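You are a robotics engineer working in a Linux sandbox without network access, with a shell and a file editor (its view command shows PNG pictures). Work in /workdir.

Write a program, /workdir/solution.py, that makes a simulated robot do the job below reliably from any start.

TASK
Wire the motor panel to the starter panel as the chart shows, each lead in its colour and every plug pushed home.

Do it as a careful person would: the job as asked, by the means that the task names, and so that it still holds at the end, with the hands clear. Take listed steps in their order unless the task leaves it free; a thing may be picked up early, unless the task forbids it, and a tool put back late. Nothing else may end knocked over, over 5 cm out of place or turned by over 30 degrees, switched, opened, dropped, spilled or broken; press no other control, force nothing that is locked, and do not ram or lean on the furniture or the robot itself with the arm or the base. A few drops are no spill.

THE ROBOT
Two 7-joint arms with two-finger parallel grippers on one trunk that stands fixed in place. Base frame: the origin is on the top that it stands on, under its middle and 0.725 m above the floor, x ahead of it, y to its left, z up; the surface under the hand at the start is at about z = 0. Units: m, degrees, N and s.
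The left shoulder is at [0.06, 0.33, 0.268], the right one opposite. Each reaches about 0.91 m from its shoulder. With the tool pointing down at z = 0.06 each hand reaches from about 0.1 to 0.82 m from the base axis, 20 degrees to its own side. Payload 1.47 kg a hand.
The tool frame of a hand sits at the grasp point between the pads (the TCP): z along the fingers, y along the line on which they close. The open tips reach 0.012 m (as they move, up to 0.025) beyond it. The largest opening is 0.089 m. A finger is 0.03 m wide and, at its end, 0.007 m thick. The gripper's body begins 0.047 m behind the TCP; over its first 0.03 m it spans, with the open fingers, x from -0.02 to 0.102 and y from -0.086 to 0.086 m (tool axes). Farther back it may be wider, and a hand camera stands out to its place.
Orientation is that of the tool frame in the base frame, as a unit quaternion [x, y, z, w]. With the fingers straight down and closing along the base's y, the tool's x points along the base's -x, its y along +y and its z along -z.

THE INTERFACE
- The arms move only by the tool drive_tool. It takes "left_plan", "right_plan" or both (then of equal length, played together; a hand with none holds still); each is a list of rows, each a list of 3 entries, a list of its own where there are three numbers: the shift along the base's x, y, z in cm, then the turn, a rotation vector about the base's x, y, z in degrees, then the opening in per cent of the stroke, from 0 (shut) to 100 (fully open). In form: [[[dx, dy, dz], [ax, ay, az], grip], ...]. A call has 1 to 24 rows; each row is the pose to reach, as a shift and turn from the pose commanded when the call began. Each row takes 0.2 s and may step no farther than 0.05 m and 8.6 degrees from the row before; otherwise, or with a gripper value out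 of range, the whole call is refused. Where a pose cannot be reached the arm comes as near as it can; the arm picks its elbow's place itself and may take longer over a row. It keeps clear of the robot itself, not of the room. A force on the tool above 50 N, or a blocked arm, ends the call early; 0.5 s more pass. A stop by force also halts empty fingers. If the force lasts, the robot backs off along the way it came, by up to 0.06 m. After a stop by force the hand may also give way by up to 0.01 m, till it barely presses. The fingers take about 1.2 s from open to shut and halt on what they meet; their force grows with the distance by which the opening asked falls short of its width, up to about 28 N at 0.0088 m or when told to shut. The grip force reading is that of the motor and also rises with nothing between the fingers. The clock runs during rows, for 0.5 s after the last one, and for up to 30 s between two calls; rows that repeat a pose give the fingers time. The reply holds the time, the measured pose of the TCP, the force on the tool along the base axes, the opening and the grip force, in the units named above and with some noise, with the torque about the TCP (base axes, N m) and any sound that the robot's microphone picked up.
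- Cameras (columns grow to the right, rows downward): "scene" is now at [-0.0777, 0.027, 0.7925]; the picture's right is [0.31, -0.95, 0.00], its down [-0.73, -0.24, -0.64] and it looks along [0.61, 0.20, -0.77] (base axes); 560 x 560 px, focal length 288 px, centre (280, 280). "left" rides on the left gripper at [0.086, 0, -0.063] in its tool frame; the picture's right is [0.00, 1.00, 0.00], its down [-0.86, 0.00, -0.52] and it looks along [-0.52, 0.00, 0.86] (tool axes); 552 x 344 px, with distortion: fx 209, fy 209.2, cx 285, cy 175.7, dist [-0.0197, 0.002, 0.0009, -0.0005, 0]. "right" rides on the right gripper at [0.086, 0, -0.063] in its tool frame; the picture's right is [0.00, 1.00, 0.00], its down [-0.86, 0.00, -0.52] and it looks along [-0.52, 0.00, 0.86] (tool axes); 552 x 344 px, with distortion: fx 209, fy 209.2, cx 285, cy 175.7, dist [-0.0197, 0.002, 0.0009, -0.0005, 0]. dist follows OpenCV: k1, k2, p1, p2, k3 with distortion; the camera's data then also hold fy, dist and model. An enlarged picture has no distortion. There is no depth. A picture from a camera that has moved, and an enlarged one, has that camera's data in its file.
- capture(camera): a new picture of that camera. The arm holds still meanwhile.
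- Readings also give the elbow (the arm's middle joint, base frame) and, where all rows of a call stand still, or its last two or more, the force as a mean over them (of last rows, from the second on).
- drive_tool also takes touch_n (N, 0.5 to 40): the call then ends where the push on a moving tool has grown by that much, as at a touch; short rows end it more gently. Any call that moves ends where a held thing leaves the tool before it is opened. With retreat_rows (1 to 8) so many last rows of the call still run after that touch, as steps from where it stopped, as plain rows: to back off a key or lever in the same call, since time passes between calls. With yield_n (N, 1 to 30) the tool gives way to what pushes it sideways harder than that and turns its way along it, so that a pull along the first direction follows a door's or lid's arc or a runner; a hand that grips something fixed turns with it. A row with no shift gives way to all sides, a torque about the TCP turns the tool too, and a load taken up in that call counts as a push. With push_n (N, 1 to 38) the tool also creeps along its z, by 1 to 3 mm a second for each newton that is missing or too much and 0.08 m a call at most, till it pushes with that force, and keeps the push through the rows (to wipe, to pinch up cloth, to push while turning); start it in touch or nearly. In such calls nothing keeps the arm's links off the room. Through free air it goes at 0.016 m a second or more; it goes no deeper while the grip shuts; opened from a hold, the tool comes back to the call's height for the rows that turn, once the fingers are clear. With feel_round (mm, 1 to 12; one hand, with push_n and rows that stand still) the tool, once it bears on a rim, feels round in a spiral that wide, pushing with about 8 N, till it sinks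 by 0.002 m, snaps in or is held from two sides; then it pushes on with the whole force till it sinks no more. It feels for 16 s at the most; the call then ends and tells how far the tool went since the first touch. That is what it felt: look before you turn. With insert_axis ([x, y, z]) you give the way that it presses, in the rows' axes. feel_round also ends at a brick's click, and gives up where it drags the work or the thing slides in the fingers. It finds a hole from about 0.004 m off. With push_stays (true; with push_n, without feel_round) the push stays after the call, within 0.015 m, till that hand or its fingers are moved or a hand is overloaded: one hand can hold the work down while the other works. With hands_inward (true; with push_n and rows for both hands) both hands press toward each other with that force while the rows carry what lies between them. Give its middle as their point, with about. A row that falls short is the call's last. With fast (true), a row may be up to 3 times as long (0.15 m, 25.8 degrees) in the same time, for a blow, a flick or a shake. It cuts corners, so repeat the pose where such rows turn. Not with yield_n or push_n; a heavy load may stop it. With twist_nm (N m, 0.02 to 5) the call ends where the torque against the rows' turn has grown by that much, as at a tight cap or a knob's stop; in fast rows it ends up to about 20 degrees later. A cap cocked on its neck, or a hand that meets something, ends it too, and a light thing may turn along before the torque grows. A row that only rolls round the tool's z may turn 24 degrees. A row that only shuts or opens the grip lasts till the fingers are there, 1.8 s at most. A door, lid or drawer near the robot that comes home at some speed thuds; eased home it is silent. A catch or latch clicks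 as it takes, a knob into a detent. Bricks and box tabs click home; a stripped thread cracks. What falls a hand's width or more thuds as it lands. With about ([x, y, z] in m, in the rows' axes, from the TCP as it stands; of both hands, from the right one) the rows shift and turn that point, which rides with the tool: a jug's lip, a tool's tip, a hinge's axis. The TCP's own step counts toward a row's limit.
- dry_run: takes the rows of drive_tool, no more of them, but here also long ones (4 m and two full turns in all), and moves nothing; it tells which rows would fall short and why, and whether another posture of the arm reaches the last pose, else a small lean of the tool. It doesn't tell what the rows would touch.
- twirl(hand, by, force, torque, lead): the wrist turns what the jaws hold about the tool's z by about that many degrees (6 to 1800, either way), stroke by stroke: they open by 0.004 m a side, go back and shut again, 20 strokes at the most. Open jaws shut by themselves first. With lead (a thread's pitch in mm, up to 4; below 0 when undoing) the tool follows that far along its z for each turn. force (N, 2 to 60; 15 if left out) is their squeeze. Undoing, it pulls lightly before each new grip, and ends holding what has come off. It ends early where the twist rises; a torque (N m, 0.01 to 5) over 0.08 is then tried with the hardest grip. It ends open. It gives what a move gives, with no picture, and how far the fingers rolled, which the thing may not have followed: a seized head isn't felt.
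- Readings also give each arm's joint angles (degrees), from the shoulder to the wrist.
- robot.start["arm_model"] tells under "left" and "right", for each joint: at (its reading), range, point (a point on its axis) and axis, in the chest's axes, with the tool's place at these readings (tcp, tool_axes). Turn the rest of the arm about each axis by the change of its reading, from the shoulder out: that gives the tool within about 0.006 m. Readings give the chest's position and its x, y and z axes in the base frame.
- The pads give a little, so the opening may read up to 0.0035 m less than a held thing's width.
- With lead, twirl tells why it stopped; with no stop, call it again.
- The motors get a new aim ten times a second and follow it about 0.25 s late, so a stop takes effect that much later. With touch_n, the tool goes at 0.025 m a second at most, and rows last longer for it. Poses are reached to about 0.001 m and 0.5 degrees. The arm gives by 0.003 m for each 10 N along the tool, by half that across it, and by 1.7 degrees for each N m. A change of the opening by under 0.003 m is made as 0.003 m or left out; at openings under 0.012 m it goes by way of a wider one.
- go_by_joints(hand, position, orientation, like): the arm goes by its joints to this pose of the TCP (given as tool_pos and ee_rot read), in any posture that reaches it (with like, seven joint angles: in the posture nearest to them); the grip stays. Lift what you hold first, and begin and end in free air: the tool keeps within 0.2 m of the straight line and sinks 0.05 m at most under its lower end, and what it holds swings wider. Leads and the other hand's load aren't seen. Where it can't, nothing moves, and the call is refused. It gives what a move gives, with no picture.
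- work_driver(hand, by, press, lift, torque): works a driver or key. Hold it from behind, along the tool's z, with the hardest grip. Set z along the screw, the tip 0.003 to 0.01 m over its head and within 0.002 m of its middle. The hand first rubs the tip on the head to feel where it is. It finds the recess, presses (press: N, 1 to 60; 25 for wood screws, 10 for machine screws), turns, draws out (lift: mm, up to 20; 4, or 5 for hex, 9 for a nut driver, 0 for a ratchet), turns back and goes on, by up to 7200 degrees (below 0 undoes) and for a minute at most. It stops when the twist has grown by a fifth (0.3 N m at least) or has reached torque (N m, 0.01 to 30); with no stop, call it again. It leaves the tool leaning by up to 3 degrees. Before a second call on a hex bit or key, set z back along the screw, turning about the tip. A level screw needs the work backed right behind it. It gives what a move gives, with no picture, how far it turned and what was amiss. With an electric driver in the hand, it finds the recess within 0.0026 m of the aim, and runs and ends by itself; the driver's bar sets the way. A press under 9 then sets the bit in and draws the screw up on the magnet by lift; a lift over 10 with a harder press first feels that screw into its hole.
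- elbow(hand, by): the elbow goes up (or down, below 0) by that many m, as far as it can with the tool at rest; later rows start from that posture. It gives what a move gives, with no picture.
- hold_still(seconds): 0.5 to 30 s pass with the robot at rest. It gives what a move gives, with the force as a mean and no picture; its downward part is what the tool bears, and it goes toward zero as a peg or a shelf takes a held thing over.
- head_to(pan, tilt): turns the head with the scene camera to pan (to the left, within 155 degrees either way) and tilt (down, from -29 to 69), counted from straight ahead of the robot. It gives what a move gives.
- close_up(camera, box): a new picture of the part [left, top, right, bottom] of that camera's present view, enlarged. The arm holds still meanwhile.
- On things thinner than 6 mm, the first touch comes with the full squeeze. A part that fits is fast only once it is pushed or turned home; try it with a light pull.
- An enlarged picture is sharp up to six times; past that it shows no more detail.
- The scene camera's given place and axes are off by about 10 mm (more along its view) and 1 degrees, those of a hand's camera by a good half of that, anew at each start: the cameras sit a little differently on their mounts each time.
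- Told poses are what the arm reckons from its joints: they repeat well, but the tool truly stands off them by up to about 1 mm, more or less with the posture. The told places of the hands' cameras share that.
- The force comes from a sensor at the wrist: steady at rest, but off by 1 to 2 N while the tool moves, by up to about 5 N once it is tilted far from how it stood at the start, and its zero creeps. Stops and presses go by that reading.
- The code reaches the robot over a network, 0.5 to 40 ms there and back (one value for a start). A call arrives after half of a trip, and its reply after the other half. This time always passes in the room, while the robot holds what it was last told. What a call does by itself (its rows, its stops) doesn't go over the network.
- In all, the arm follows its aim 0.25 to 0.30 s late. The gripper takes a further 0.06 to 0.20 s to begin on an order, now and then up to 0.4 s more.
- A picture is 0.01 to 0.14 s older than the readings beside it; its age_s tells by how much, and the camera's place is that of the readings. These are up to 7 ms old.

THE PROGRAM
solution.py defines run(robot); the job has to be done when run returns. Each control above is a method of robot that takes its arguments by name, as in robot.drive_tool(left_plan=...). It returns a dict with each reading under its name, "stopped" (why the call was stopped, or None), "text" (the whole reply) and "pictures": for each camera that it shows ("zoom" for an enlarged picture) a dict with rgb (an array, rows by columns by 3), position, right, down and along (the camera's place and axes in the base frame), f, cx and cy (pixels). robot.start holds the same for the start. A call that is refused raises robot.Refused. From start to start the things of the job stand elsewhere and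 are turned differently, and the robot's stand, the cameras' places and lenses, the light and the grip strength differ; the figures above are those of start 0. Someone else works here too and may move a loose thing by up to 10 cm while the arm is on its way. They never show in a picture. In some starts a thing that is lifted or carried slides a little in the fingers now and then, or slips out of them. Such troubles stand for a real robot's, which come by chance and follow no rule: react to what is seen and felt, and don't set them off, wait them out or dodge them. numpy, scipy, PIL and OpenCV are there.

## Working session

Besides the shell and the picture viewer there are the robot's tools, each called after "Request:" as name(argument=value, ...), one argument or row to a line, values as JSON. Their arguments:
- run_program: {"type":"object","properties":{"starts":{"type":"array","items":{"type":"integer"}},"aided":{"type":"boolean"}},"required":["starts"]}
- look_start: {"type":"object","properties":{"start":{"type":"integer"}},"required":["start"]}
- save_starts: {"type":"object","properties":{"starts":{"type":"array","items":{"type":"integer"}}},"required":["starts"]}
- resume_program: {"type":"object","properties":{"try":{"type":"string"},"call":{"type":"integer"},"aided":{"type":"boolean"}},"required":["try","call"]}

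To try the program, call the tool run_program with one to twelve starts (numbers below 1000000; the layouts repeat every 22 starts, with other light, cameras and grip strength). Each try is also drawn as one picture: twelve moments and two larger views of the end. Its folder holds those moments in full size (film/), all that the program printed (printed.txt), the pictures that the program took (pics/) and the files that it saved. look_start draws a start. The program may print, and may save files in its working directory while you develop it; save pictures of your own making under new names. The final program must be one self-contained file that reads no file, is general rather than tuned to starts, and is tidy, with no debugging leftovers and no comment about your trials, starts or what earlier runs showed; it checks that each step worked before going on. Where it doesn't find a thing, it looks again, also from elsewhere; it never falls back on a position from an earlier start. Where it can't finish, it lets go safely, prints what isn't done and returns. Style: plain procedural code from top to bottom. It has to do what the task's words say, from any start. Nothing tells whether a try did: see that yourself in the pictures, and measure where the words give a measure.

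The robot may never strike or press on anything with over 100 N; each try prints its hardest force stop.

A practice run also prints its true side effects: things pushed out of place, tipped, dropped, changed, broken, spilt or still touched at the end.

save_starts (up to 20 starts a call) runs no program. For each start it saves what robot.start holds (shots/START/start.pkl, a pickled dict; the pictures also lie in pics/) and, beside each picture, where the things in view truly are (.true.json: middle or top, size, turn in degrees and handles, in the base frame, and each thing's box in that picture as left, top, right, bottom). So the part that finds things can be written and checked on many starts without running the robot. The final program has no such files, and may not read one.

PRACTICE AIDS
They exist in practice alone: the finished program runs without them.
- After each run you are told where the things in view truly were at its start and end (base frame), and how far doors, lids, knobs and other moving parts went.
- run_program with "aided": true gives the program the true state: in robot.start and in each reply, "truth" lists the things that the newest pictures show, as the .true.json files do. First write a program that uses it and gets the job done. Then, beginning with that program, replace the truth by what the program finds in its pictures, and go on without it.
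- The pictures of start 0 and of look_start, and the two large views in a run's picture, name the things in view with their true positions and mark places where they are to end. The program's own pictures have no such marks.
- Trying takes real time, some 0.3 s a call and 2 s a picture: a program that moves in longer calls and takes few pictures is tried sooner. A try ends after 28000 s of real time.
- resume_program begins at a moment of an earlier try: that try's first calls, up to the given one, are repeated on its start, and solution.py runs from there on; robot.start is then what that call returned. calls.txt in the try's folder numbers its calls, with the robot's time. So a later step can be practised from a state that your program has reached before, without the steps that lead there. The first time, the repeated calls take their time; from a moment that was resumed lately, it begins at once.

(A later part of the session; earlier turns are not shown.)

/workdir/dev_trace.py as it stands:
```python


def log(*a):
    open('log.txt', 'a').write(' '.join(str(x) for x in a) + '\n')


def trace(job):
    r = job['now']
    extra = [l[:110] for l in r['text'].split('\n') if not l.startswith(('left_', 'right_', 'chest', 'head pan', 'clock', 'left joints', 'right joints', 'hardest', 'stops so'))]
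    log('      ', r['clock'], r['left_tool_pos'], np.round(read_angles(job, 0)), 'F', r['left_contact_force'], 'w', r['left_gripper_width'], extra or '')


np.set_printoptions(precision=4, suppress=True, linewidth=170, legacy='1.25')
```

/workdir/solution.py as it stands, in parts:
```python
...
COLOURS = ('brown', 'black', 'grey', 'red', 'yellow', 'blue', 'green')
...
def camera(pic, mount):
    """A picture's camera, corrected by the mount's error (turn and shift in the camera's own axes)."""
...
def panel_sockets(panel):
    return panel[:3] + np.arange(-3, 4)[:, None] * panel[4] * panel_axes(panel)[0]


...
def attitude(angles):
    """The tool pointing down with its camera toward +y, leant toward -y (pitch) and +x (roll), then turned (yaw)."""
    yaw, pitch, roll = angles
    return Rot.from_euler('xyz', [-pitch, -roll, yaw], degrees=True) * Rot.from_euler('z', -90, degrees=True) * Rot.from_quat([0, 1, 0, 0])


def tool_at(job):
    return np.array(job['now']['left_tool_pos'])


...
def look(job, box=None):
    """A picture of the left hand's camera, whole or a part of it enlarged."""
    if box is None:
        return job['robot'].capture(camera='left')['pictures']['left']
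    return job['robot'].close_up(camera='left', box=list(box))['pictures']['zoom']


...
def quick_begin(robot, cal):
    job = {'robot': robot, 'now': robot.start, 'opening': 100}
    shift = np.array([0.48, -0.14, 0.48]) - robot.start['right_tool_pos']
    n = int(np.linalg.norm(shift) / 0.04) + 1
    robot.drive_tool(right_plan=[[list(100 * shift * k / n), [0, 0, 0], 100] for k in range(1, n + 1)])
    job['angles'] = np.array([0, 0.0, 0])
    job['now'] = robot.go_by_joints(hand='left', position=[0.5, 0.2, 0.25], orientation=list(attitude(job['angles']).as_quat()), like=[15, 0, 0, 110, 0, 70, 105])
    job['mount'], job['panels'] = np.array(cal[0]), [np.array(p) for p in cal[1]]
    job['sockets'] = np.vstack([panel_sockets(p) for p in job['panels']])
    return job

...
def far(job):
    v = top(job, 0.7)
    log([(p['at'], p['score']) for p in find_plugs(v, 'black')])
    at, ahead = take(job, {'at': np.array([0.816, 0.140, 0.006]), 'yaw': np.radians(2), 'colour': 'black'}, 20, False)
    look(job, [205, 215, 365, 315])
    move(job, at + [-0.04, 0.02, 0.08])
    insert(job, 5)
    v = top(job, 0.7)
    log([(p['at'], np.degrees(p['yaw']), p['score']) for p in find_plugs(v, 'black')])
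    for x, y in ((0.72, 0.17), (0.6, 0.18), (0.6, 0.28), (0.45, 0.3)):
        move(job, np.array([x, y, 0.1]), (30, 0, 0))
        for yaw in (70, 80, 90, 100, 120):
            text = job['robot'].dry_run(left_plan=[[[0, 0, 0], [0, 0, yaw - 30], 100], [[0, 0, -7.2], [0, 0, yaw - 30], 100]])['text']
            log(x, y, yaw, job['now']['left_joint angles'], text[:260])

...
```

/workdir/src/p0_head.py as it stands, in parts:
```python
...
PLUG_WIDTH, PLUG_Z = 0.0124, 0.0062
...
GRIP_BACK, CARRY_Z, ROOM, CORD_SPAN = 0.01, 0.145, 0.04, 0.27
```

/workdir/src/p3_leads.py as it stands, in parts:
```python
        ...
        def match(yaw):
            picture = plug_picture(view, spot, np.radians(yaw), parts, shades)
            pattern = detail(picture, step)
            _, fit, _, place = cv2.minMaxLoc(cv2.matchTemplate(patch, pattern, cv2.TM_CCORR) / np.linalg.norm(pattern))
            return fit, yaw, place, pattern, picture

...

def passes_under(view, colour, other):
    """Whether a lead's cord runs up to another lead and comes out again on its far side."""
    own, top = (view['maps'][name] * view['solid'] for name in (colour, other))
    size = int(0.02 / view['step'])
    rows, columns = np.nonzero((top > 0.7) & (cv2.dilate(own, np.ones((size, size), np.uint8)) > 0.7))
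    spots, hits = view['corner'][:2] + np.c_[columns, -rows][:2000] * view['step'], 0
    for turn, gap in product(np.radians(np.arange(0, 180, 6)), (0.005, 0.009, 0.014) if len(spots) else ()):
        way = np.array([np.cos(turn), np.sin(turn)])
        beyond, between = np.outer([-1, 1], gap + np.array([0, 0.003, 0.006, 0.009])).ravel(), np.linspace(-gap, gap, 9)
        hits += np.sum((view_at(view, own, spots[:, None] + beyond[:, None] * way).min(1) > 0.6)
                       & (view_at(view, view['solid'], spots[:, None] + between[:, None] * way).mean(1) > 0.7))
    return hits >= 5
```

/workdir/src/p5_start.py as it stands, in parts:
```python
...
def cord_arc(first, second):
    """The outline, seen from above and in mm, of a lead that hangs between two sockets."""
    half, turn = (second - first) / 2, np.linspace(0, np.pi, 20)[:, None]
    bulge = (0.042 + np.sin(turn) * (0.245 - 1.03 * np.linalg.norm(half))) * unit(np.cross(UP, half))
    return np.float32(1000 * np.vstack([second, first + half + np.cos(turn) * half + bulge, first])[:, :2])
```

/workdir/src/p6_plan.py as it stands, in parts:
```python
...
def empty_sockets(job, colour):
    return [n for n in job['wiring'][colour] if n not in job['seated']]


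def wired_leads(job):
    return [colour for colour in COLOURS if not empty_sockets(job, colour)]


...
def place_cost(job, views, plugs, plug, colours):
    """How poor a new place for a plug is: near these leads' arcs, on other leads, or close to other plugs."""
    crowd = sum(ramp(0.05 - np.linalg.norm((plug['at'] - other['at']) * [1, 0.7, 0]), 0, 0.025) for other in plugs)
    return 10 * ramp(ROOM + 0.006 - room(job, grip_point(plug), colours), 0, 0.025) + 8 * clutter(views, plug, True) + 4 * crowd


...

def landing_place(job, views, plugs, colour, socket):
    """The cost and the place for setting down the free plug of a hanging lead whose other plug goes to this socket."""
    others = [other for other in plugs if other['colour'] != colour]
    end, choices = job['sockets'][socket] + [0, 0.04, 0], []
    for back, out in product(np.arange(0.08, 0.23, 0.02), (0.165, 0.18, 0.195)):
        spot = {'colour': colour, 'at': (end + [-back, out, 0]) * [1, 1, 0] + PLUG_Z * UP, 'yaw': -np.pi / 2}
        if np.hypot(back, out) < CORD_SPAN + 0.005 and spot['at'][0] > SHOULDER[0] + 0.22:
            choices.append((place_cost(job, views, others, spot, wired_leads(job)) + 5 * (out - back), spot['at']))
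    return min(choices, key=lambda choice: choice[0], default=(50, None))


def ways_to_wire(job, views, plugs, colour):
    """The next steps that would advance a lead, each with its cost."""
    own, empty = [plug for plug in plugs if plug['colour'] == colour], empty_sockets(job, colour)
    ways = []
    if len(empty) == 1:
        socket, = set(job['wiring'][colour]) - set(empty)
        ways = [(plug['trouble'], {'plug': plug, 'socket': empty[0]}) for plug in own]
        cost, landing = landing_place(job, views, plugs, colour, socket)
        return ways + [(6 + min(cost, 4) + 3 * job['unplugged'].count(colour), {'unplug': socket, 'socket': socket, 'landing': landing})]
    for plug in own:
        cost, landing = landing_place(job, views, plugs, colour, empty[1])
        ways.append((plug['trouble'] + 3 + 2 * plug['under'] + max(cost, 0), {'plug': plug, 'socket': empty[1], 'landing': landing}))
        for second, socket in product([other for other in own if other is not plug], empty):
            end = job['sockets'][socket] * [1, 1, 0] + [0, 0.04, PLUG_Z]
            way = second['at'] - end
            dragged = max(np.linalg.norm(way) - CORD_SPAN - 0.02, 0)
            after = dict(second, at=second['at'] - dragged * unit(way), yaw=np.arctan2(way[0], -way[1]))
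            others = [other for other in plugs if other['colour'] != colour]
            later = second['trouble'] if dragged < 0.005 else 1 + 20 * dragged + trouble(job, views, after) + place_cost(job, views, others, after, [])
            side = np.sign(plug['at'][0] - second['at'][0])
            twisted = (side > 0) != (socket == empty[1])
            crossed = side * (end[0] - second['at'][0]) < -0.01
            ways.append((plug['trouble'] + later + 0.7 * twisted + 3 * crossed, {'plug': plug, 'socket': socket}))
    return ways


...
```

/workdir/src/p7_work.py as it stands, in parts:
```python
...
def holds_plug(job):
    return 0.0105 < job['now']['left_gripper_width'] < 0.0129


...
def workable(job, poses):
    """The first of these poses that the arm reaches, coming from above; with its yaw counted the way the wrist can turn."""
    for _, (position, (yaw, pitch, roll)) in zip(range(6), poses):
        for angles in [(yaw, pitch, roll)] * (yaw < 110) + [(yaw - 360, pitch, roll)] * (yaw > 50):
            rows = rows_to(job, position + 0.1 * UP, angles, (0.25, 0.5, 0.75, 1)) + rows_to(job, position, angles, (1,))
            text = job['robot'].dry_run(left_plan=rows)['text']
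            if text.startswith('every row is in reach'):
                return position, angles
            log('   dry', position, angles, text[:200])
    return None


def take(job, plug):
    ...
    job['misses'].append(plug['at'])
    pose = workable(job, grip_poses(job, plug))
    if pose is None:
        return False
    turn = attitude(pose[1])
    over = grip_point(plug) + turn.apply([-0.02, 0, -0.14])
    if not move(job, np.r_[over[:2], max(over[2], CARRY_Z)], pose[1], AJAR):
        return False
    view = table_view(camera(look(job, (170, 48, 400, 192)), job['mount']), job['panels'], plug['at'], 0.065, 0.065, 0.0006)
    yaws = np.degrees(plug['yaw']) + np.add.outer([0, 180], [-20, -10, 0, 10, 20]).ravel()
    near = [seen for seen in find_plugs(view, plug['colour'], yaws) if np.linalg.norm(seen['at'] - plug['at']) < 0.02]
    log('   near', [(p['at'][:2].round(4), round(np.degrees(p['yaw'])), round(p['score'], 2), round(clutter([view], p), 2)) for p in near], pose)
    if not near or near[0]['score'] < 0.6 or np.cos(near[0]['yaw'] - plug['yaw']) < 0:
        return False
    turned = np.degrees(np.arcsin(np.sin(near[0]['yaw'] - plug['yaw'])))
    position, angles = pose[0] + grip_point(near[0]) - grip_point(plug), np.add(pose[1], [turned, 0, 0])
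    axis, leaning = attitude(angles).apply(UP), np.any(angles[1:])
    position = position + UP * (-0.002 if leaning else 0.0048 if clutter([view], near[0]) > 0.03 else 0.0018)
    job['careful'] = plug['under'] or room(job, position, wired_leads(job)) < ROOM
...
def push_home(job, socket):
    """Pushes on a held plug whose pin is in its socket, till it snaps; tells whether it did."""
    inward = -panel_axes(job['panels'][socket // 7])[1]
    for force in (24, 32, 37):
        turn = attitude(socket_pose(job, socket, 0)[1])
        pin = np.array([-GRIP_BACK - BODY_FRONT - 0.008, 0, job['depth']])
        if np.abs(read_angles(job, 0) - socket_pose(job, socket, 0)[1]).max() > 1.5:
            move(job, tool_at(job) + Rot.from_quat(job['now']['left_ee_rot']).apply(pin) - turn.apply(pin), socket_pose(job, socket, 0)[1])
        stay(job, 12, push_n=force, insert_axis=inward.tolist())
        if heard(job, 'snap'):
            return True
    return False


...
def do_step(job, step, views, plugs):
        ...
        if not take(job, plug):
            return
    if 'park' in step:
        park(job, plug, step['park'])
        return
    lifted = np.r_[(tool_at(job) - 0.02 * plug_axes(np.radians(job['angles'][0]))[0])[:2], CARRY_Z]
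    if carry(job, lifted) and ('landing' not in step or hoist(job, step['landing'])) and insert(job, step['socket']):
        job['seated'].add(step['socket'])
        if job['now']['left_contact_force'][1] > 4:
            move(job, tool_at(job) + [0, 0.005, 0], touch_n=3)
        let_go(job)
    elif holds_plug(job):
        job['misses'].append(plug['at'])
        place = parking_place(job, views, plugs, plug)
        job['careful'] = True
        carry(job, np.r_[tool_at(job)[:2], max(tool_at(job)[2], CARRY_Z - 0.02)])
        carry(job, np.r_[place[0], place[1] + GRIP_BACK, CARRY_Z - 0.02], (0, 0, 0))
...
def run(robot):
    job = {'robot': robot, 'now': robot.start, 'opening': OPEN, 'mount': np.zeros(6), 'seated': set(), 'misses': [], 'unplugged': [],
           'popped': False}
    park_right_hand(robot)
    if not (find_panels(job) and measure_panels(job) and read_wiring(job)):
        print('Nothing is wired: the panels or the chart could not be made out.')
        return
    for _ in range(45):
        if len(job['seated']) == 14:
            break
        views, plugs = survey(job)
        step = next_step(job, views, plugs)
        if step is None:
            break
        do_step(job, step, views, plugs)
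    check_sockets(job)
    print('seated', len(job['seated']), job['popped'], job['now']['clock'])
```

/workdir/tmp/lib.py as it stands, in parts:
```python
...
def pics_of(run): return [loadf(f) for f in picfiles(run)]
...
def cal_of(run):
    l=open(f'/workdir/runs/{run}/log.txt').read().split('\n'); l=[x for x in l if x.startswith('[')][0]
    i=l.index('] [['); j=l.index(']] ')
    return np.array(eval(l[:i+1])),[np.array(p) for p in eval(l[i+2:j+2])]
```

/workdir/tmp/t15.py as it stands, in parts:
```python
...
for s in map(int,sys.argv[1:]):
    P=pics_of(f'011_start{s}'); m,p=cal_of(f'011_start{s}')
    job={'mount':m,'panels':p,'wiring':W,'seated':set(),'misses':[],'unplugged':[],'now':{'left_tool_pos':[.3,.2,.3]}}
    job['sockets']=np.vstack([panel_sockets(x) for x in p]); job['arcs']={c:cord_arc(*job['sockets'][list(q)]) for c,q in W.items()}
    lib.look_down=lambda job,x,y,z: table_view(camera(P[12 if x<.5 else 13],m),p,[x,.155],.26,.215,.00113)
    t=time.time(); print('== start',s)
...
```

```bash
cd /workdir; cat > build.sh <<'E'
#!/bin/bash
cd /workdir; cat src/p*.py dev_trace.py > solution.py; python -m pyflakes solution.py 2>/dev/null; python -c "import ast;ast.parse(open('/workdir/solution.py').read())"; wc -l solution.py
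E
chmod +x build.sh; ./build.sh
```

```text
968 solution.py
```

Request:
run_program(
  starts=[0,7,11,14],
)

```text
start 0: the program crashed; ended at 34 s after 24 calls; force stops 0; side effects: none; picture: runs/013_start0/film.png
truly, at the start (base frame, m): brown test lead middle [0.486, 0.273, 0.003]; brown plug middle [0.526, 0.157, 0.006], turned -175.0 degrees; brown plug middle [0.47, 0.151, 0.006], turned -175.0 degrees; black test lead middle [0.838, 0.237, 0.003]; black plug middle [0.857, 0.116, 0.006], turned -180.0 degrees; black plug middle [0.801, 0.119, 0.006], turned 173.0 degrees; grey test lead middle [0.359, 0.376, 0.001]; grey plug middle [0.385, 0.256, 0.006], turned 179.0 degrees; grey plug middle [0.329, 0.257, 0.006], turned 179.0 degrees; red test lead middle [0.743, 0.262, 0.003]; red plug middle [0.728, 0.14, 0.006], turned 161.0 degrees; red plug middle [0.676, 0.16, 0.006], turned 158.0 degrees; yellow test lead middle [0.211, 0.291, 0.003]; yellow plug middle [0.247, 0.173, 0.006], turned -176.0 degrees; yellow plug middle [0.191, 0.169, 0.006], turned -176.0 degrees; blue test lead middle [0.571, 0.306, 0.003]
truly, at the end (base frame, m): brown test lead middle [0.486, 0.273, 0.003]; brown plug middle [0.526, 0.157, 0.006], turned -175.0 degrees; brown plug middle [0.47, 0.151, 0.006], turned -175.0 degrees; black test lead middle [0.838, 0.237, 0.003]; black plug middle [0.857, 0.116, 0.006], turned -180.0 degrees; black plug middle [0.801, 0.119, 0.006], turned 173.0 degrees; grey test lead middle [0.359, 0.376, 0.001]; grey plug middle [0.385, 0.256, 0.006], turned 179.0 degrees; grey plug middle [0.329, 0.257, 0.006], turned 179.0 degrees; red test lead middle [0.743, 0.262, 0.003]; red plug middle [0.728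, 0.14, 0.006], turned 161.0 degrees; red plug middle [0.676, 0.16, 0.006], turned 158.0 degrees; yellow test lead middle [0.211, 0.291, 0.003]; yellow plug middle [0.247, 0.173, 0.006], turned -176.0 degrees; yellow plug middle [0.191, 0.169, 0.006], turned -176.0 degrees; blue test lead middle [0.571, 0.306, 0.003]
Traceback (most recent call last):
  File "solution.py", line 953, in run
    do_step(job, step, views, plugs)
    ~~~~~~~^^^^^^^^^^^^^^^^^^^^^^^^^
  File "solution.py", line 911, in do_step
    if not take(job, plug):
           ~~~~^^^^^^^^^^^
  File "solution.py", line 778, in take
    pose = workable(job, grip_poses(job, plug))
  File "solution.py", line 766, in workable
    for angles in [(yaw, pitch, roll)] * (yaw < 110) + [(yaw - 360, pitch, roll)] * (yaw > 50):
                  ~~~~~~~~~~~~~~~~~~~~~^~~~~~~~~~~~~
TypeError: can't multiply sequence by non-int of type 'numpy.bool'

start 7: the program crashed; ended at 34 s after 24 calls; force stops 0; side effects: none; picture: runs/013_start7/film.png
truly, at the start (base frame, m): brown test lead middle [0.494, 0.273, 0.003]; brown plug middle [0.516, 0.151, 0.006], turned 177.0 degrees; brown plug middle [0.46, 0.154, 0.006], turned 177.0 degrees; black test lead middle [0.836, 0.216, 0.003]; black plug middle [0.867, 0.097, 0.006], turned -178.0 degrees; black plug middle [0.811, 0.095, 0.006], turned -178.0 degrees; grey test lead middle [0.288, 0.281, 0.005]; grey plug middle [0.336, 0.166, 0.006], turned -171.0 degrees; grey plug middle [0.284, 0.16, 0.006], turned -168.0 degrees; red test lead middle [0.695, 0.267, 0.003]; red plug middle [0.726, 0.148, 0.006], turned -178.0 degrees; red plug middle [0.67, 0.147, 0.006], turned -178.0 degrees; yellow test lead middle [0.212, 0.223,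 0.004]; yellow plug middle [0.19, 0.103, 0.006], turned 159.0 degrees; yellow plug middle [0.14, 0.124, 0.006], turned 157.0 degrees; blue test lead middle [0.591, 0.297, 0.003]
truly, at the end (base frame, m): brown test lead middle [0.494, 0.273, 0.003]; brown plug middle [0.516, 0.151, 0.006], turned 177.0 degrees; brown plug middle [0.46, 0.154, 0.006], turned 177.0 degrees; black test lead middle [0.836, 0.216, 0.003]; black plug middle [0.867, 0.097, 0.006], turned -178.0 degrees; black plug middle [0.811, 0.095, 0.006], turned -178.0 degrees; grey test lead middle [0.288, 0.281, 0.005]; grey plug middle [0.336, 0.166, 0.006], turned -171.0 degrees; grey plug middle [0.284, 0.16, 0.006], turned -168.0 degrees; red test lead middle [0.695, 0.267, 0.003]; red plug middle [0.726, 0.148, 0.006], turned -178.0 degrees; red plug middle [0.67, 0.147, 0.006], turned -178.0 degrees; yellow test lead middle [0.212, 0.223, 0.004]; yellow plug middle [0.19, 0.103, 0.006], turned 159.0 degrees; yellow plug middle [0.14, 0.124, 0.006], turned 157.0 degrees; blue test lead middle [0.591, 0.297, 0.003]
Traceback (most recent call last):
  File "solution.py", line 953, in run
    do_step(job, step, views, plugs)
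    ~~~~~~~^^^^^^^^^^^^^^^^^^^^^^^^^
  File "solution.py", line 911, in do_step
    if not take(job, plug):
           ~~~~^^^^^^^^^^^
  File "solution.py", line 778, in take
    pose = workable(job, grip_poses(job, plug))
  File "solution.py", line 766, in workable
    for angles in [(yaw, pitch, roll)] * (yaw < 110) + [(yaw - 360, pitch, roll)] * (yaw > 50):
                  ~~~~~~~~~~~~~~~~~~~~~^~~~~~~~~~~~~
TypeError: can't multiply sequence by non-int of type 'numpy.bool'

start 11: the program crashed; ended at 34 s after 24 calls; force stops 0; side effects: none; picture: runs/013_start11/film.png
truly, at the start (base frame, m): brown test lead middle [0.497, 0.322, 0.004]; brown plug middle [0.524, 0.199, 0.006], turned 179.0 degrees; brown plug middle [0.459, 0.205, 0.006], turned 178.0 degrees; black test lead middle [0.769, 0.273, 0.003]; black plug middle [0.825, 0.164, 0.006], turned -166.0 degrees; black plug middle [0.77, 0.15, 0.006], turned -166.0 degrees; grey test lead middle [0.255, 0.309, 0.003]; grey plug middle [0.337, 0.217, 0.006], turned -151.0 degrees; grey plug middle [0.288, 0.19, 0.006], turned -151.0 degrees; red test lead middle [0.69, 0.274, 0.004]; red plug middle [0.726, 0.15, 0.006], turned -173.0 degrees; red plug middle [0.667, 0.159, 0.006], turned -173.0 degrees; yellow test lead middle [0.122, 0.18, 0.003]; yellow plug middle [0.177, 0.07, 0.006], turned -167.0 degrees; yellow plug middle [0.122, 0.057, 0.006], turned -167.0 degrees; blue test lead middle [0.619, 0.271, 0.004]
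truly, at the end (base frame, m): brown test lead middle [0.497, 0.322, 0.004]; brown plug middle [0.524, 0.199, 0.006], turned 179.0 degrees; brown plug middle [0.459, 0.205, 0.006], turned 178.0 degrees; black test lead middle [0.769, 0.273, 0.003]; black plug middle [0.825, 0.164, 0.006], turned -166.0 degrees; black plug middle [0.77, 0.15, 0.006], turned -166.0 degrees; grey test lead middle [0.255, 0.309, 0.003]; grey plug middle [0.337, 0.217, 0.006], turned -151.0 degrees; grey plug middle [0.288, 0.19, 0.006], turned -151.0 degrees; red test lead middle [0.69, 0.274, 0.004]; red plug middle [0.726, 0.15, 0.006], turned -173.0 degrees; red plug middle [0.667, 0.159, 0.006], turned -173.0 degrees; yellow test lead middle [0.122, 0.18, 0.003]; yellow plug middle [0.177, 0.07, 0.006], turned -167.0 degrees; yellow plug middle [0.122, 0.057, 0.006], turned -167.0 degrees; blue test lead middle [0.619, 0.271, 0.004]
Traceback (most recent call last):
  File "solution.py", line 953, in run
    do_step(job, step, views, plugs)
    ~~~~~~~^^^^^^^^^^^^^^^^^^^^^^^^^
  File "solution.py", line 911, in do_step
    if not take(job, plug):
           ~~~~^^^^^^^^^^^
  File "solution.py", line 778, in take
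    pose = workable(job, grip_poses(job, plug))
  File "solution.py", line 766, in workable
    for angles in [(yaw, pitch, roll)] * (yaw < 110) + [(yaw - 360, pitch, roll)] * (yaw > 50):
                  ~~~~~~~~~~~~~~~~~~~~~^~~~~~~~~~~~~
TypeError: can't multiply sequence by non-int of type 'numpy.bool'

start 14: the program crashed; ended at 35 s after 24 calls; force stops 0; side effects: none; picture: runs/013_start14/film.png
truly, at the start (base frame, m): brown test lead middle [0.489, 0.268, 0.003]; brown plug middle [0.523, 0.15, 0.006], turned -177.0 degrees; brown plug middle [0.467, 0.147, 0.006], turned -177.0 degrees; black test lead middle [0.779, 0.289, 0.003]; black plug middle [0.812, 0.171, 0.006], turned -177.0 degrees; black plug middle [0.756, 0.168, 0.006], turned -177.0 degrees; grey test lead middle [0.305, 0.251, 0.003]; grey plug middle [0.323, 0.128, 0.006], turned 175.0 degrees; grey plug middle [0.267, 0.135, 0.006], turned 175.0 degrees; red test lead middle [0.676, 0.284, 0.003]; red plug middle [0.714, 0.166, 0.006], turned -176.0 degrees; red plug middle [0.658, 0.162, 0.006], turned -176.0 degrees; yellow test lead middle [0.189, 0.301, 0.003]; yellow plug middle [0.213, 0.181, 0.006], turned 178.0 degrees; yellow plug middle [0.157, 0.183, 0.006], turned 178.0 degrees; blue test lead middle [0.59, 0.301, 0.003]
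truly, at the end (base frame, m): brown test lead middle [0.489, 0.268, 0.003]; brown plug middle [0.523, 0.15, 0.006], turned -177.0 degrees; brown plug middle [0.467, 0.147, 0.006], turned -177.0 degrees; black test lead middle [0.779, 0.289, 0.003]; black plug middle [0.812, 0.171, 0.006], turned -177.0 degrees; black plug middle [0.756, 0.168, 0.006], turned -177.0 degrees; grey test lead middle [0.305, 0.251, 0.003]; grey plug middle [0.323, 0.128, 0.006], turned 175.0 degrees; grey plug middle [0.267, 0.135, 0.006], turned 175.0 degrees; red test lead middle [0.676, 0.284, 0.003]; red plug middle [0.714, 0.166, 0.006], turned -176.0 degrees; red plug middle [0.658, 0.162, 0.006], turned -176.0 degrees; yellow test lead middle [0.189, 0.301, 0.003]; yellow plug middle [0.213, 0.181, 0.006], turned 178.0 degrees; yellow plug middle [0.157, 0.183, 0.006], turned 178.0 degrees; blue test lead middle [0.59, 0.301, 0.003]
Traceback (most recent call last):
  File "solution.py", line 953, in run
    do_step(job, step, views, plugs)
    ~~~~~~~^^^^^^^^^^^^^^^^^^^^^^^^^
  File "solution.py", line 911, in do_step
    if not take(job, plug):
           ~~~~^^^^^^^^^^^
  File "solution.py", line 778, in take
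    pose = workable(job, grip_poses(job, plug))
  File "solution.py", line 766, in workable
    for angles in [(yaw, pitch, roll)] * (yaw < 110) + [(yaw - 360, pitch, roll)] * (yaw > 50):
                  ~~~~~~~~~~~~~~~~~~~~~^~~~~~~~~~~~~
TypeError: can't multiply sequence by non-int of type 'numpy.bool'
```

```bash
cd /workdir; python - <<'E'
s=open('src/p7_work.py').read()
s=s.replace("""        for angles in [(yaw, pitch, roll)] * (yaw < 110) + [(yaw - 360, pitch, roll)] * (yaw > 50):
""","""        for angles in [(turned, pitch, roll) for turned in (yaw, yaw - 360) if -310 < turned < 110]:
""")
open('src/p7_work.py','w').write(s)
E
./build.sh; cd tmp; cat > mock.py <<'E'
import lib, json, random, sys, os
from lib import *
g={}; exec(open('/workdir/solution.py').read(),g)
s=0; P=pics_of(f'011_start{s}'); m,p=cal_of(f'011_start{s}')
W={'brown': (6, 13), 'black': (5, 12), 'grey': (4, 11), 'red': (2, 10), 'yellow': (1, 9), 'blue': (3, 8), 'green': (0, 7)}
class R:
    class Refused(Exception): pass
    def __init__(s):
        s.p=np.array([.5,.2,.25]); s.r=attitude((0,0,0)); s.w=.08; s.t=0; s.start=s.rep(); s.start['right_tool_pos']=[.4,0,.3]
    def rep(s,text='',stop=None):
        return {'left_tool_pos':s.p.tolist(),'left_ee_rot':s.r.as_quat().tolist(),'left_gripper_width':s.w,'left_contact_force':[0,random.choice([0,5]),0],'clock':s.t,'text':text,'stopped':stop,'left_joint angles':[0]*7}
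    def drive_tool(s,left_plan=None,right_plan=None,**k):
        json.dumps([left_plan,right_plan,k])
        if left_plan is None: return s.rep()
        assert 1<=len(left_plan)<=24
        a,b=np.zeros(3),Rot.identity()
        for row in left_plan:
            r=Rot.from_rotvec(row[1],degrees=True)
            assert np.linalg.norm(row[0]-a)<=5 and np.degrees((r*b.inv()).magnitude())<=8.6
            a,b=np.array(row[0]),r
        s.p=s.p+a/100; s.r=b*s.r; s.t+=.2*len(left_plan)+.5
        s.w=row[2]*.00089 if row[2] else (s.w if s.w<.014 and random.random()>.01 else random.choice([.0124]*8+[0,.0135]))
        if 'push_n' in k:
            s.p=s.p+[0,-random.choice([.005,.012,.012]),0]; s.r=Rot.from_rotvec([.04,0,0])*s.r
            return s.rep(random.choice(['heard: snap','']))
        return s.rep(random.choice(['']*200+['heard: pop']),stop='x' if random.random()<.02 else None)
    def go_by_joints(s,**k): json.dumps(k); return s.rep()
    def dry_run(s,**k): json.dumps(k); return {'text':'every row is in reach' if random.random()<.9 else 'no'}
    def capture(s,**k): return {'pictures':{'left':P[0]}}
    def close_up(s,**k): json.dumps(k); return {'pictures':{'zoom':P[12]}}
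    def hold_still(s,**k): return s.rep()
V=[g['table_view'](camera(P[k],m),p,[x,.155],.26,.215,.002) for k,x in ((12,.3),(13,.68))]
F={(id(v),c):g['find_plugs'](v,c) for v in V for c in COLOURS}
g['look_down']=lambda job,x,y,z: V[int(x>.5)]
g['table_view']=lambda cam,pan,mid,*a: V[int(mid[0]>.5)]
g['find_plugs']=lambda v,c,*a: [dict(x) for x in F[id(v),c]]
g['passes_under']=lambda *a: random.random()<.02
def prep(job):
    job.update(mount=m,panels=p,wiring=W,angles=np.zeros(3)); job['sockets']=np.vstack([panel_sockets(x) for x in p]); job['arcs']={c:cord_arc(*job['sockets'][list(q)]) for c,q in W.items()}
    return True
g['find_panels']=g['measure_panels']=g['read_wiring']=prep
for seed in range(int(sys.argv[1])):
    random.seed(seed); g['run'](R())
E
rm -f log.txt; time python mock.py 1; grep -c . log.txt; grep STEP log.txt | cut -c1-60 | awk '{print $2,$5,$6,$7}' | head -5; grep -c unplug log.txt;  grep -c landing log.txt
```

```text
968 solution.py
seated 0 True 418.39999999999816
1559
{'plug': 0.194])), 'park': array
{'plug': 0.254])), 'park': array
{'plug': 0.194])), 'park': array
{'plug': 0.194])), 'park': array
{'plug': 0.254])), 'park': array
0
0
real	0m58.943s
user	0m58.725s
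sys	0m0.259s
```

```bash
cd /workdir/tmp; python - <<'E'
s=open('mock.py').read()
s=s.replace("for seed in range","""ons=g['next_step']
def ns(job,views,plugs):
    if random.random()<.15: return ons(job,views,plugs)
    c=random.choice([c for c in COLOURS if g['empty_sockets'](job,c)])
    w=[x for k,x in g['ways_to_wire'](job,views,plugs,c) if k<50]
    return random.choice(w) if w else None
g['next_step']=ns
for seed in range""")
open('mock.py','w').write(s)
E
rm -f log.txt; time python mock.py 2; grep -c unplug log.txt;  grep -c landing log.txt
```

```text
1
1Traceback (most recent call last):
  File "/workdir/tmp/mock.py", line 50, in <module>
    random.seed(seed); g['run'](R())
                       ~~~~~~~~^^^^^
  File "<string>", line 953, in run
  File "<string>", line 917, in do_step
  File "<string>", line 842, in hoist
TypeError: 'NoneType' object is not subscriptable

real	0m6.558s
user	0m6.495s
sys	0m0.196s
```

```bash
cd /workdir; python - <<'E'
s=open('src/p6_plan.py').read()
a=s.index('def landing_place'); b=s.index('        for second, socket in product')
s=s[:a]+'''def landing_place(job, views, plugs, colour):
    """The cost and the place for setting down the free plug of a hanging lead whose other plug goes to the far panel."""
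    others = [other for other in plugs if other['colour'] != colour]
    end, choices = job['sockets'][job['wiring'][colour][1]] * [1, 1, 0] + [0, 0.04, PLUG_Z], []
    for back, out in product(np.arange(0.08, 0.23, 0.02), (0.165, 0.18, 0.195)):
        if np.hypot(back, out) < CORD_SPAN + 0.005:
            spot = {'colour': colour, 'at': end + [-back, out, 0], 'yaw': -np.pi / 2}
            choices.append((place_cost(job, views, others, spot, wired_leads(job)) + 5 * (out - back + 0.05), spot['at']))
    return min(choices, key=lambda choice: choice[0])


def ways_to_wire(job, views, plugs, colour):
    """The next steps that would advance a lead, each with its cost."""
    own, empty = [plug for plug in plugs if plug['colour'] == colour], empty_sockets(job, colour)
    cost, landing = landing_place(job, views, plugs, colour)
    hoisted = {'socket': job['wiring'][colour][1], 'landing': landing}
    if len(empty) == 1:
        socket, = set(job['wiring'][colour]) - set(empty)
        again = 6 + min(cost, 4) + 3 * job['unplugged'].count(colour)
        return [(plug['trouble'], {'plug': plug, 'socket': empty[0]}) for plug in own] + [(again, dict(hoisted, unplug=socket))]
    ways = []
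    for plug in own:
        ways.append((plug['trouble'] + 3 + 2 * plug['under'] + cost, dict(hoisted, plug=plug)))
'''+s[b:]
open('src/p6_plan.py','w').write(s)
E
./build.sh; cd tmp; rm -f log.txt; time python mock.py 2; grep -c unplug log.txt;  grep -c landing log.txt
```

```text
968 solution.py
seated 14 True 595.0999999999992
seated 11 True 665.4000000000007
28
37
real	0m22.593s
user	0m22.658s
sys	0m0.120s
```

Request:
run_program(
  starts=[0,7,11,14],
)

```text
start 0: the program ran to its end; ended at 1794 s after 988 calls; force stops 2, the hardest at 56 N; side effects: sd grey a on the floor; sd grey b on the floor; sd green a on the floor; sd green b on the floor; picture: runs/014_start0/film.png
truly, at the start (base frame, m): brown test lead middle [0.486, 0.273, 0.003]; brown plug middle [0.526, 0.157, 0.006], turned -175.0 degrees; brown plug middle [0.47, 0.151, 0.006], turned -175.0 degrees; black test lead middle [0.838, 0.237, 0.003]; black plug middle [0.857, 0.116, 0.006], turned -180.0 degrees; black plug middle [0.801, 0.119, 0.006], turned 173.0 degrees; grey test lead middle [0.359, 0.376, 0.001]; grey plug middle [0.385, 0.256, 0.006], turned 179.0 degrees; grey plug middle [0.329, 0.257, 0.006], turned 179.0 degrees; red test lead middle [0.743, 0.262, 0.003]; red plug middle [0.728, 0.14, 0.006], turned 161.0 degrees; red plug middle [0.676, 0.16, 0.006], turned 158.0 degrees; yellow test lead middle [0.211, 0.291, 0.003]; yellow plug middle [0.247, 0.173, 0.006], turned -176.0 degrees; yellow plug middle [0.191, 0.169, 0.006], turned -176.0 degrees; blue test lead middle [0.571, 0.306, 0.003]
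truly, at the end (base frame, m): brown test lead middle [0.602, 0.182, 0.027]; brown plug middle [0.734, 0.088, 0.05], turned -179.0 degrees; brown plug middle [0.47, 0.088, 0.05], turned 180.0 degrees; black test lead middle [0.839, 0.235, 0.003]; black plug middle [0.864, 0.111, 0.006], turned 180.0 degrees; black plug middle [0.795, 0.12, 0.006], turned 173.0 degrees; red test lead middle [0.482, 0.164, 0.032]; red plug middle [0.334, 0.088, 0.05], turned 82.0 degrees; red plug middle [0.632, 0.088, 0.05], turned -180.0 degrees; yellow test lead middle [0.45, 0.172, 0.032]; yellow plug middle [0.598, 0.088, 0.05], turned -180.0 degrees; yellow plug middle [0.3, 0.088, 0.05], turned 180.0 degrees; blue test lead middle [0.616, 0.369, 0.001]; blue plug middle [0.647, 0.257, 0.006], turned -175.0 degrees; blue plug middle [0.634, 0.247, 0.006], turned -164.0 degrees
seated 6 True 1794.5

start 7: the program ran to its end; ended at 1609 s after 869 calls; force stops 3, the hardest at 50 N; side effects: none; picture: runs/014_start7/film.png
truly, at the start (base frame, m): brown test lead middle [0.494, 0.273, 0.003]; brown plug middle [0.516, 0.151, 0.006], turned 177.0 degrees; brown plug middle [0.46, 0.154, 0.006], turned 177.0 degrees; black test lead middle [0.836, 0.216, 0.003]; black plug middle [0.867, 0.097, 0.006], turned -178.0 degrees; black plug middle [0.811, 0.095, 0.006], turned -178.0 degrees; grey test lead middle [0.288, 0.281, 0.005]; grey plug middle [0.336, 0.166, 0.006], turned -171.0 degrees; grey plug middle [0.284, 0.16, 0.006], turned -168.0 degrees; red test lead middle [0.695, 0.267, 0.003]; red plug middle [0.726, 0.148, 0.006], turned -178.0 degrees; red plug middle [0.67, 0.147, 0.006], turned -178.0 degrees; yellow test lead middle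 [0.212, 0.223, 0.004]; yellow plug middle [0.19, 0.103, 0.006], turned 159.0 degrees; yellow plug middle [0.14, 0.124, 0.006], turned 157.0 degrees; blue test lead middle [0.591, 0.297, 0.003]
truly, at the end (base frame, m): brown test lead middle [0.603, 0.182, 0.025]; brown plug middle [0.734, 0.088, 0.05], turned -179.0 degrees; brown plug middle [0.47, 0.088, 0.05], turned 180.0 degrees; black test lead middle [0.836, 0.215, 0.003]; black plug middle [0.87, 0.096, 0.006], turned -178.0 degrees; black plug middle [0.809, 0.095, 0.006], turned -180.0 degrees; grey test lead middle [0.406, 0.436, -0.052]; grey plug middle [0.406, 0.337, 0.007], turned 166.0 degrees; grey plug middle [0.388, 0.345, 0.011], turned -179.0 degrees; red test lead middle [0.481, 0.164, 0.034]; red plug middle [0.334, 0.088, 0.05], turned 78.0 degrees; red plug middle [0.632, 0.088, 0.05], turned -180.0 degrees; yellow test lead middle [0.45, 0.171, 0.035]; yellow plug middle [0.3, 0.088, 0.05], turned 0.0 degrees; yellow plug middle [0.598, 0.088, 0.05], turned -20.0 degrees; blue test lead middle [0.563, 0.401, -0.004]
seated 8 True 1609.4

start 11: the program ran to its end; ended at 1744 s after 890 calls; force stops 11, the hardest at 78 N; side effects: none; picture: runs/014_start11/film.png
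truly, at the start (base frame, m): brown test lead middle [0.497, 0.322, 0.004]; brown plug middle [0.524, 0.199, 0.006], turned 179.0 degrees; brown plug middle [0.459, 0.205, 0.006], turned 178.0 degrees; black test lead middle [0.769, 0.273, 0.003]; black plug middle [0.825, 0.164, 0.006], turned -166.0 degrees; black plug middle [0.77, 0.15, 0.006], turned -166.0 degrees; grey test lead middle [0.255, 0.309, 0.003]; grey plug middle [0.337, 0.217, 0.006], turned -151.0 degrees; grey plug middle [0.288, 0.19, 0.006], turned -151.0 degrees; red test lead middle [0.69, 0.274, 0.004]; red plug middle [0.726, 0.15, 0.006], turned -173.0 degrees; red plug middle [0.667, 0.159, 0.006], turned -173.0 degrees; yellow test lead middle [0.122, 0.18, 0.003]; yellow plug middle [0.177, 0.07, 0.006], turned -167.0 degrees; yellow plug middle [0.122, 0.057, 0.006], turned -167.0 degrees; blue test lead middle [0.619, 0.271, 0.004]
truly, at the end (base frame, m): brown test lead middle [0.332, 0.372, 0.002]; brown plug middle [0.485, 0.335, 0.006], turned -119.0 degrees; brown plug middle [0.26, 0.231, 0.007], turned 158.0 degrees; black test lead middle [0.769, 0.273, 0.003]; black plug middle [0.825, 0.164, 0.006], turned -166.0 degrees; black plug middle [0.77, 0.15, 0.006], turned -166.0 degrees; grey test lead middle [0.279, 0.355, 0.001]; grey plug middle [0.338, 0.252, 0.006], turned -169.0 degrees; grey plug middle [0.285, 0.227, 0.006], turned -163.0 degrees; red test lead middle [0.482, 0.17, 0.026]; red plug middle [0.632, 0.088, 0.05], turned -180.0 degrees; red plug middle [0.334, 0.088, 0.05], turned 179.0 degrees; yellow test lead middle [0.122, 0.18, 0.003]; yellow plug middle [0.177, 0.07, 0.006], turned -167.0 degrees; yellow plug middle [0.122, 0.057, 0.006],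 turned -167.0 degrees; blue test lead middle [0.574, 0.245, 0.003]
seated 4 True 1743.6

start 14: the program ran to its end; ended at 2181 s after 1148 calls; force stops 8, the hardest at 81 N; side effects: sd green a on the floor; sd green b on the floor; picture: runs/014_start14/film.png
truly, at the start (base frame, m): brown test lead middle [0.489, 0.268, 0.003]; brown plug middle [0.523, 0.15, 0.006], turned -177.0 degrees; brown plug middle [0.467, 0.147, 0.006], turned -177.0 degrees; black test lead middle [0.779, 0.289, 0.003]; black plug middle [0.812, 0.171, 0.006], turned -177.0 degrees; black plug middle [0.756, 0.168, 0.006], turned -177.0 degrees; grey test lead middle [0.305, 0.251, 0.003]; grey plug middle [0.323, 0.128, 0.006], turned 175.0 degrees; grey plug middle [0.267, 0.135, 0.006], turned 175.0 degrees; red test lead middle [0.676, 0.284, 0.003]; red plug middle [0.714, 0.166, 0.006], turned -176.0 degrees; red plug middle [0.658, 0.162, 0.006], turned -176.0 degrees; yellow test lead middle [0.189, 0.301, 0.003]; yellow plug middle [0.213, 0.181, 0.006], turned 178.0 degrees; yellow plug middle [0.157, 0.183, 0.006], turned 178.0 degrees; blue test lead middle [0.59, 0.301, 0.003]
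truly, at the end (base frame, m): brown test lead middle [0.646, 0.248, 0.012]; brown plug middle [0.734, 0.088, 0.05], turned 180.0 degrees; brown plug middle [0.474, 0.335, 0.006], turned 54.0 degrees; black test lead middle [0.784, 0.289, 0.003]; black plug middle [0.813, 0.17, 0.006], turned -178.0 degrees; black plug middle [0.756, 0.168, 0.006], turned -178.0 degrees; grey test lead middle [0.534, 0.165, 0.034]; grey plug middle [0.402, 0.088, 0.05], turned 180.0 degrees; grey plug middle [0.666, 0.088, 0.05], turned -180.0 degrees; red test lead middle [0.474, 0.157, 0.032]; red plug middle [0.334, 0.088, 0.05], turned 142.0 degrees; red plug middle [0.632, 0.088, 0.05], turned -180.0 degrees; yellow test lead middle [0.45, 0.171, 0.029]; yellow plug middle [0.598, 0.088, 0.05], turned -179.0 degrees; yellow plug middle [0.3, 0.088, 0.05], turned 180.0 degrees; blue test lead middle [0.465, 0.19, 0.019]
seated 9 True 2181.4
```

```bash
cd /workdir; cat > tmp/steps.py <<'E'
import sys,re,glob
# one line per step with its notable events
for run in sys.argv[1:]:
    L=open(glob.glob(f'/workdir/runs/{run}')[0]+'/log.txt').read().split('\n'); print('==',run)
    cur=None; t=0; n=0
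    for i,l in enumerate(L):
        m=re.match(r'\s+([\d.]+) \[',l)
        if m: t=float(m.group(1))
        if l.startswith('STEP'):
            if cur: print(cur)
            n+=1; cur='%d L%d t%d '%(n,i+1,t)+re.sub(r"array|[{}()'\[\]]|, 0.0062|plug|  +",'',l[5:]).replace(': ',' ').replace('0.','.').replace(', ',',')
        elif cur:
            if l.startswith('survey') and not l.startswith('survey 2') and not l.startswith('survey 1'): cur+=' |sv'+l[7]
            if 'near []' in l: cur+=' NOTSEEN'
            if l.startswith('   dry'): cur+=' dry'
            if l.startswith('!'): cur+=' '+l
            for k,v in (('snap','S'),('pop','POP'),('thud','THUD'),('left the tool','SLIP'),('above 50','F50'),('blocked','BLOCK'),('changed by as much','t'),('in row 3 (left hand): it sank','f'),('gave up','GAVEUP')):
                if m and k in l: cur+=' '+v
            if m and 'stopped' in l and not any(k in l for k in ('left the tool','changed by as much','it sank')): cur+=' <'+l[l.index('stopped')+28:][:28]+'>'
    print(cur)
E
python tmp/steps.py 014_start7 | cut -c1-170
```

```text
== 014_start7
1 L34 t33  blue,.625,.177,park .596 ,.2699
2 L71 t63  blue,.57 ,.226,park .551 ,.2999
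3 L108 t93  red,.727,.147,park .746 ,.2099
4 L145 t123  red,.671,.145,park .701 ,.2399
5 L182 t152  brown,.517,.151,socket 13 f S t
6 L217 t193  brown,.5,.162,socket 6 f S t
7 L256 t241  grey,.336,.166,park .296 ,.2399
8 L290 t270  grey,.319,.207,park .341 ,.2549
9 L324 t298  grey,.286,.17 ,park .281 ,.2249
10 L358 t326  grey,.287,.217,park .296 ,.2399
11 L392 t354  green,.375,.137,socket 0 f S t
12 L424 t391  green,.436,.135,socket 7 f S t
13 L460 t428  grey,.344,.255,socket 4 f S t
14 L490 t465 socket 11,landing .467 ,.2794,un 4 POP f <: the force on the tool pass> f <: the force on the tool pass> <: the force on the tool pass> t
15 L543 t551  red,.701,.239,socket 10 f S t |sv5
16 L577 t606  red,.773,.202,socket 2 |sv5
17 L595 t639  red,.773,.202,socket 2 |sv5
18 L613 t672  red,.773,.202,socket 2 |sv5
19 L631 t704 socket 10,landing .4729,.2794,un 10 POP f S t
20 L667 t753 socket 10,landing .4729,.2794,un 10 POP f S t |sv4
21 L704 t813  red,.498,.17 ,socket 2 |sv4
22 L722 t840 socket 10,landing .4529,.2794,un 10 POP f S t
23 L758 t896  red,.45 ,.281,socket 2 f S t
24 L790 t934 socket 11,landing .467 ,.2794, grey,.367,.306
25 L810 t955  black,.811,.094,park .746 ,.2099
26 L836 t977  blue,.582,.28 ,socket 3 t
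27 L860 t996 socket 8,landing .4445,.3096, blue,.603,.283 t
28 L884 t1017 socket 11,landing .467 ,.2794, grey,.368,.29  t
29 L908 t1038 socket 11,landing .467 ,.2794, grey,.385,.283 t |sv5
30 L935 t1071 socket 11,landing .467 ,.2794, grey,.368,.289 t |sv5
31 L962 t1104  black,.811,.094,park .746 ,.2099 t |sv5
32 L990 t1143  black,.867,.097,park .746 ,.2099 t |sv5
33 L1019 t1182 socket 8,landing .4645,.2796, blue,.582,.281 t
34 L1043 t1203 socket 8,landing .4445,.3096, blue,.603,.283 t |sv5
35 L1070 t1239  yellow,.24 ,.218,park .281 ,.2249 t
36 L1097 t1269 socket 11,landing .487 ,.2794, grey,.372,.305 t
37 L1121 t1292 socket 11,landing .487 ,.2794, grey,.39 ,.295 t
38 L1145 t1313 socket 11,landing .487 ,.2794, grey,.372,.305 t
39 L1169 t1334  yellow,.256,.215,park .296 ,.2399 t
40 L1196 t1360 socket 9,landing .4587,.2795, yellow,.268,.231 f S t |sv5
41 L1233 t1454  yellow,.44 ,.293,socket 1 f S t |sv5
42 L1266 t1504 socket 11,landing .467 ,.2794, grey,.407,.338 t |sv5
43 L1290 t1536 socket 11,landing .467 ,.2794, grey,.389,.363 NOTSEEN |sv5
44 L1310 t1571 socket 11,landing .467 ,.2794, grey,.406,.338 t |sv5
45 L1334 t1602 socket 11,landing .467 ,.2794, grey,.411,.352 dry dry dry dry dry dry
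```

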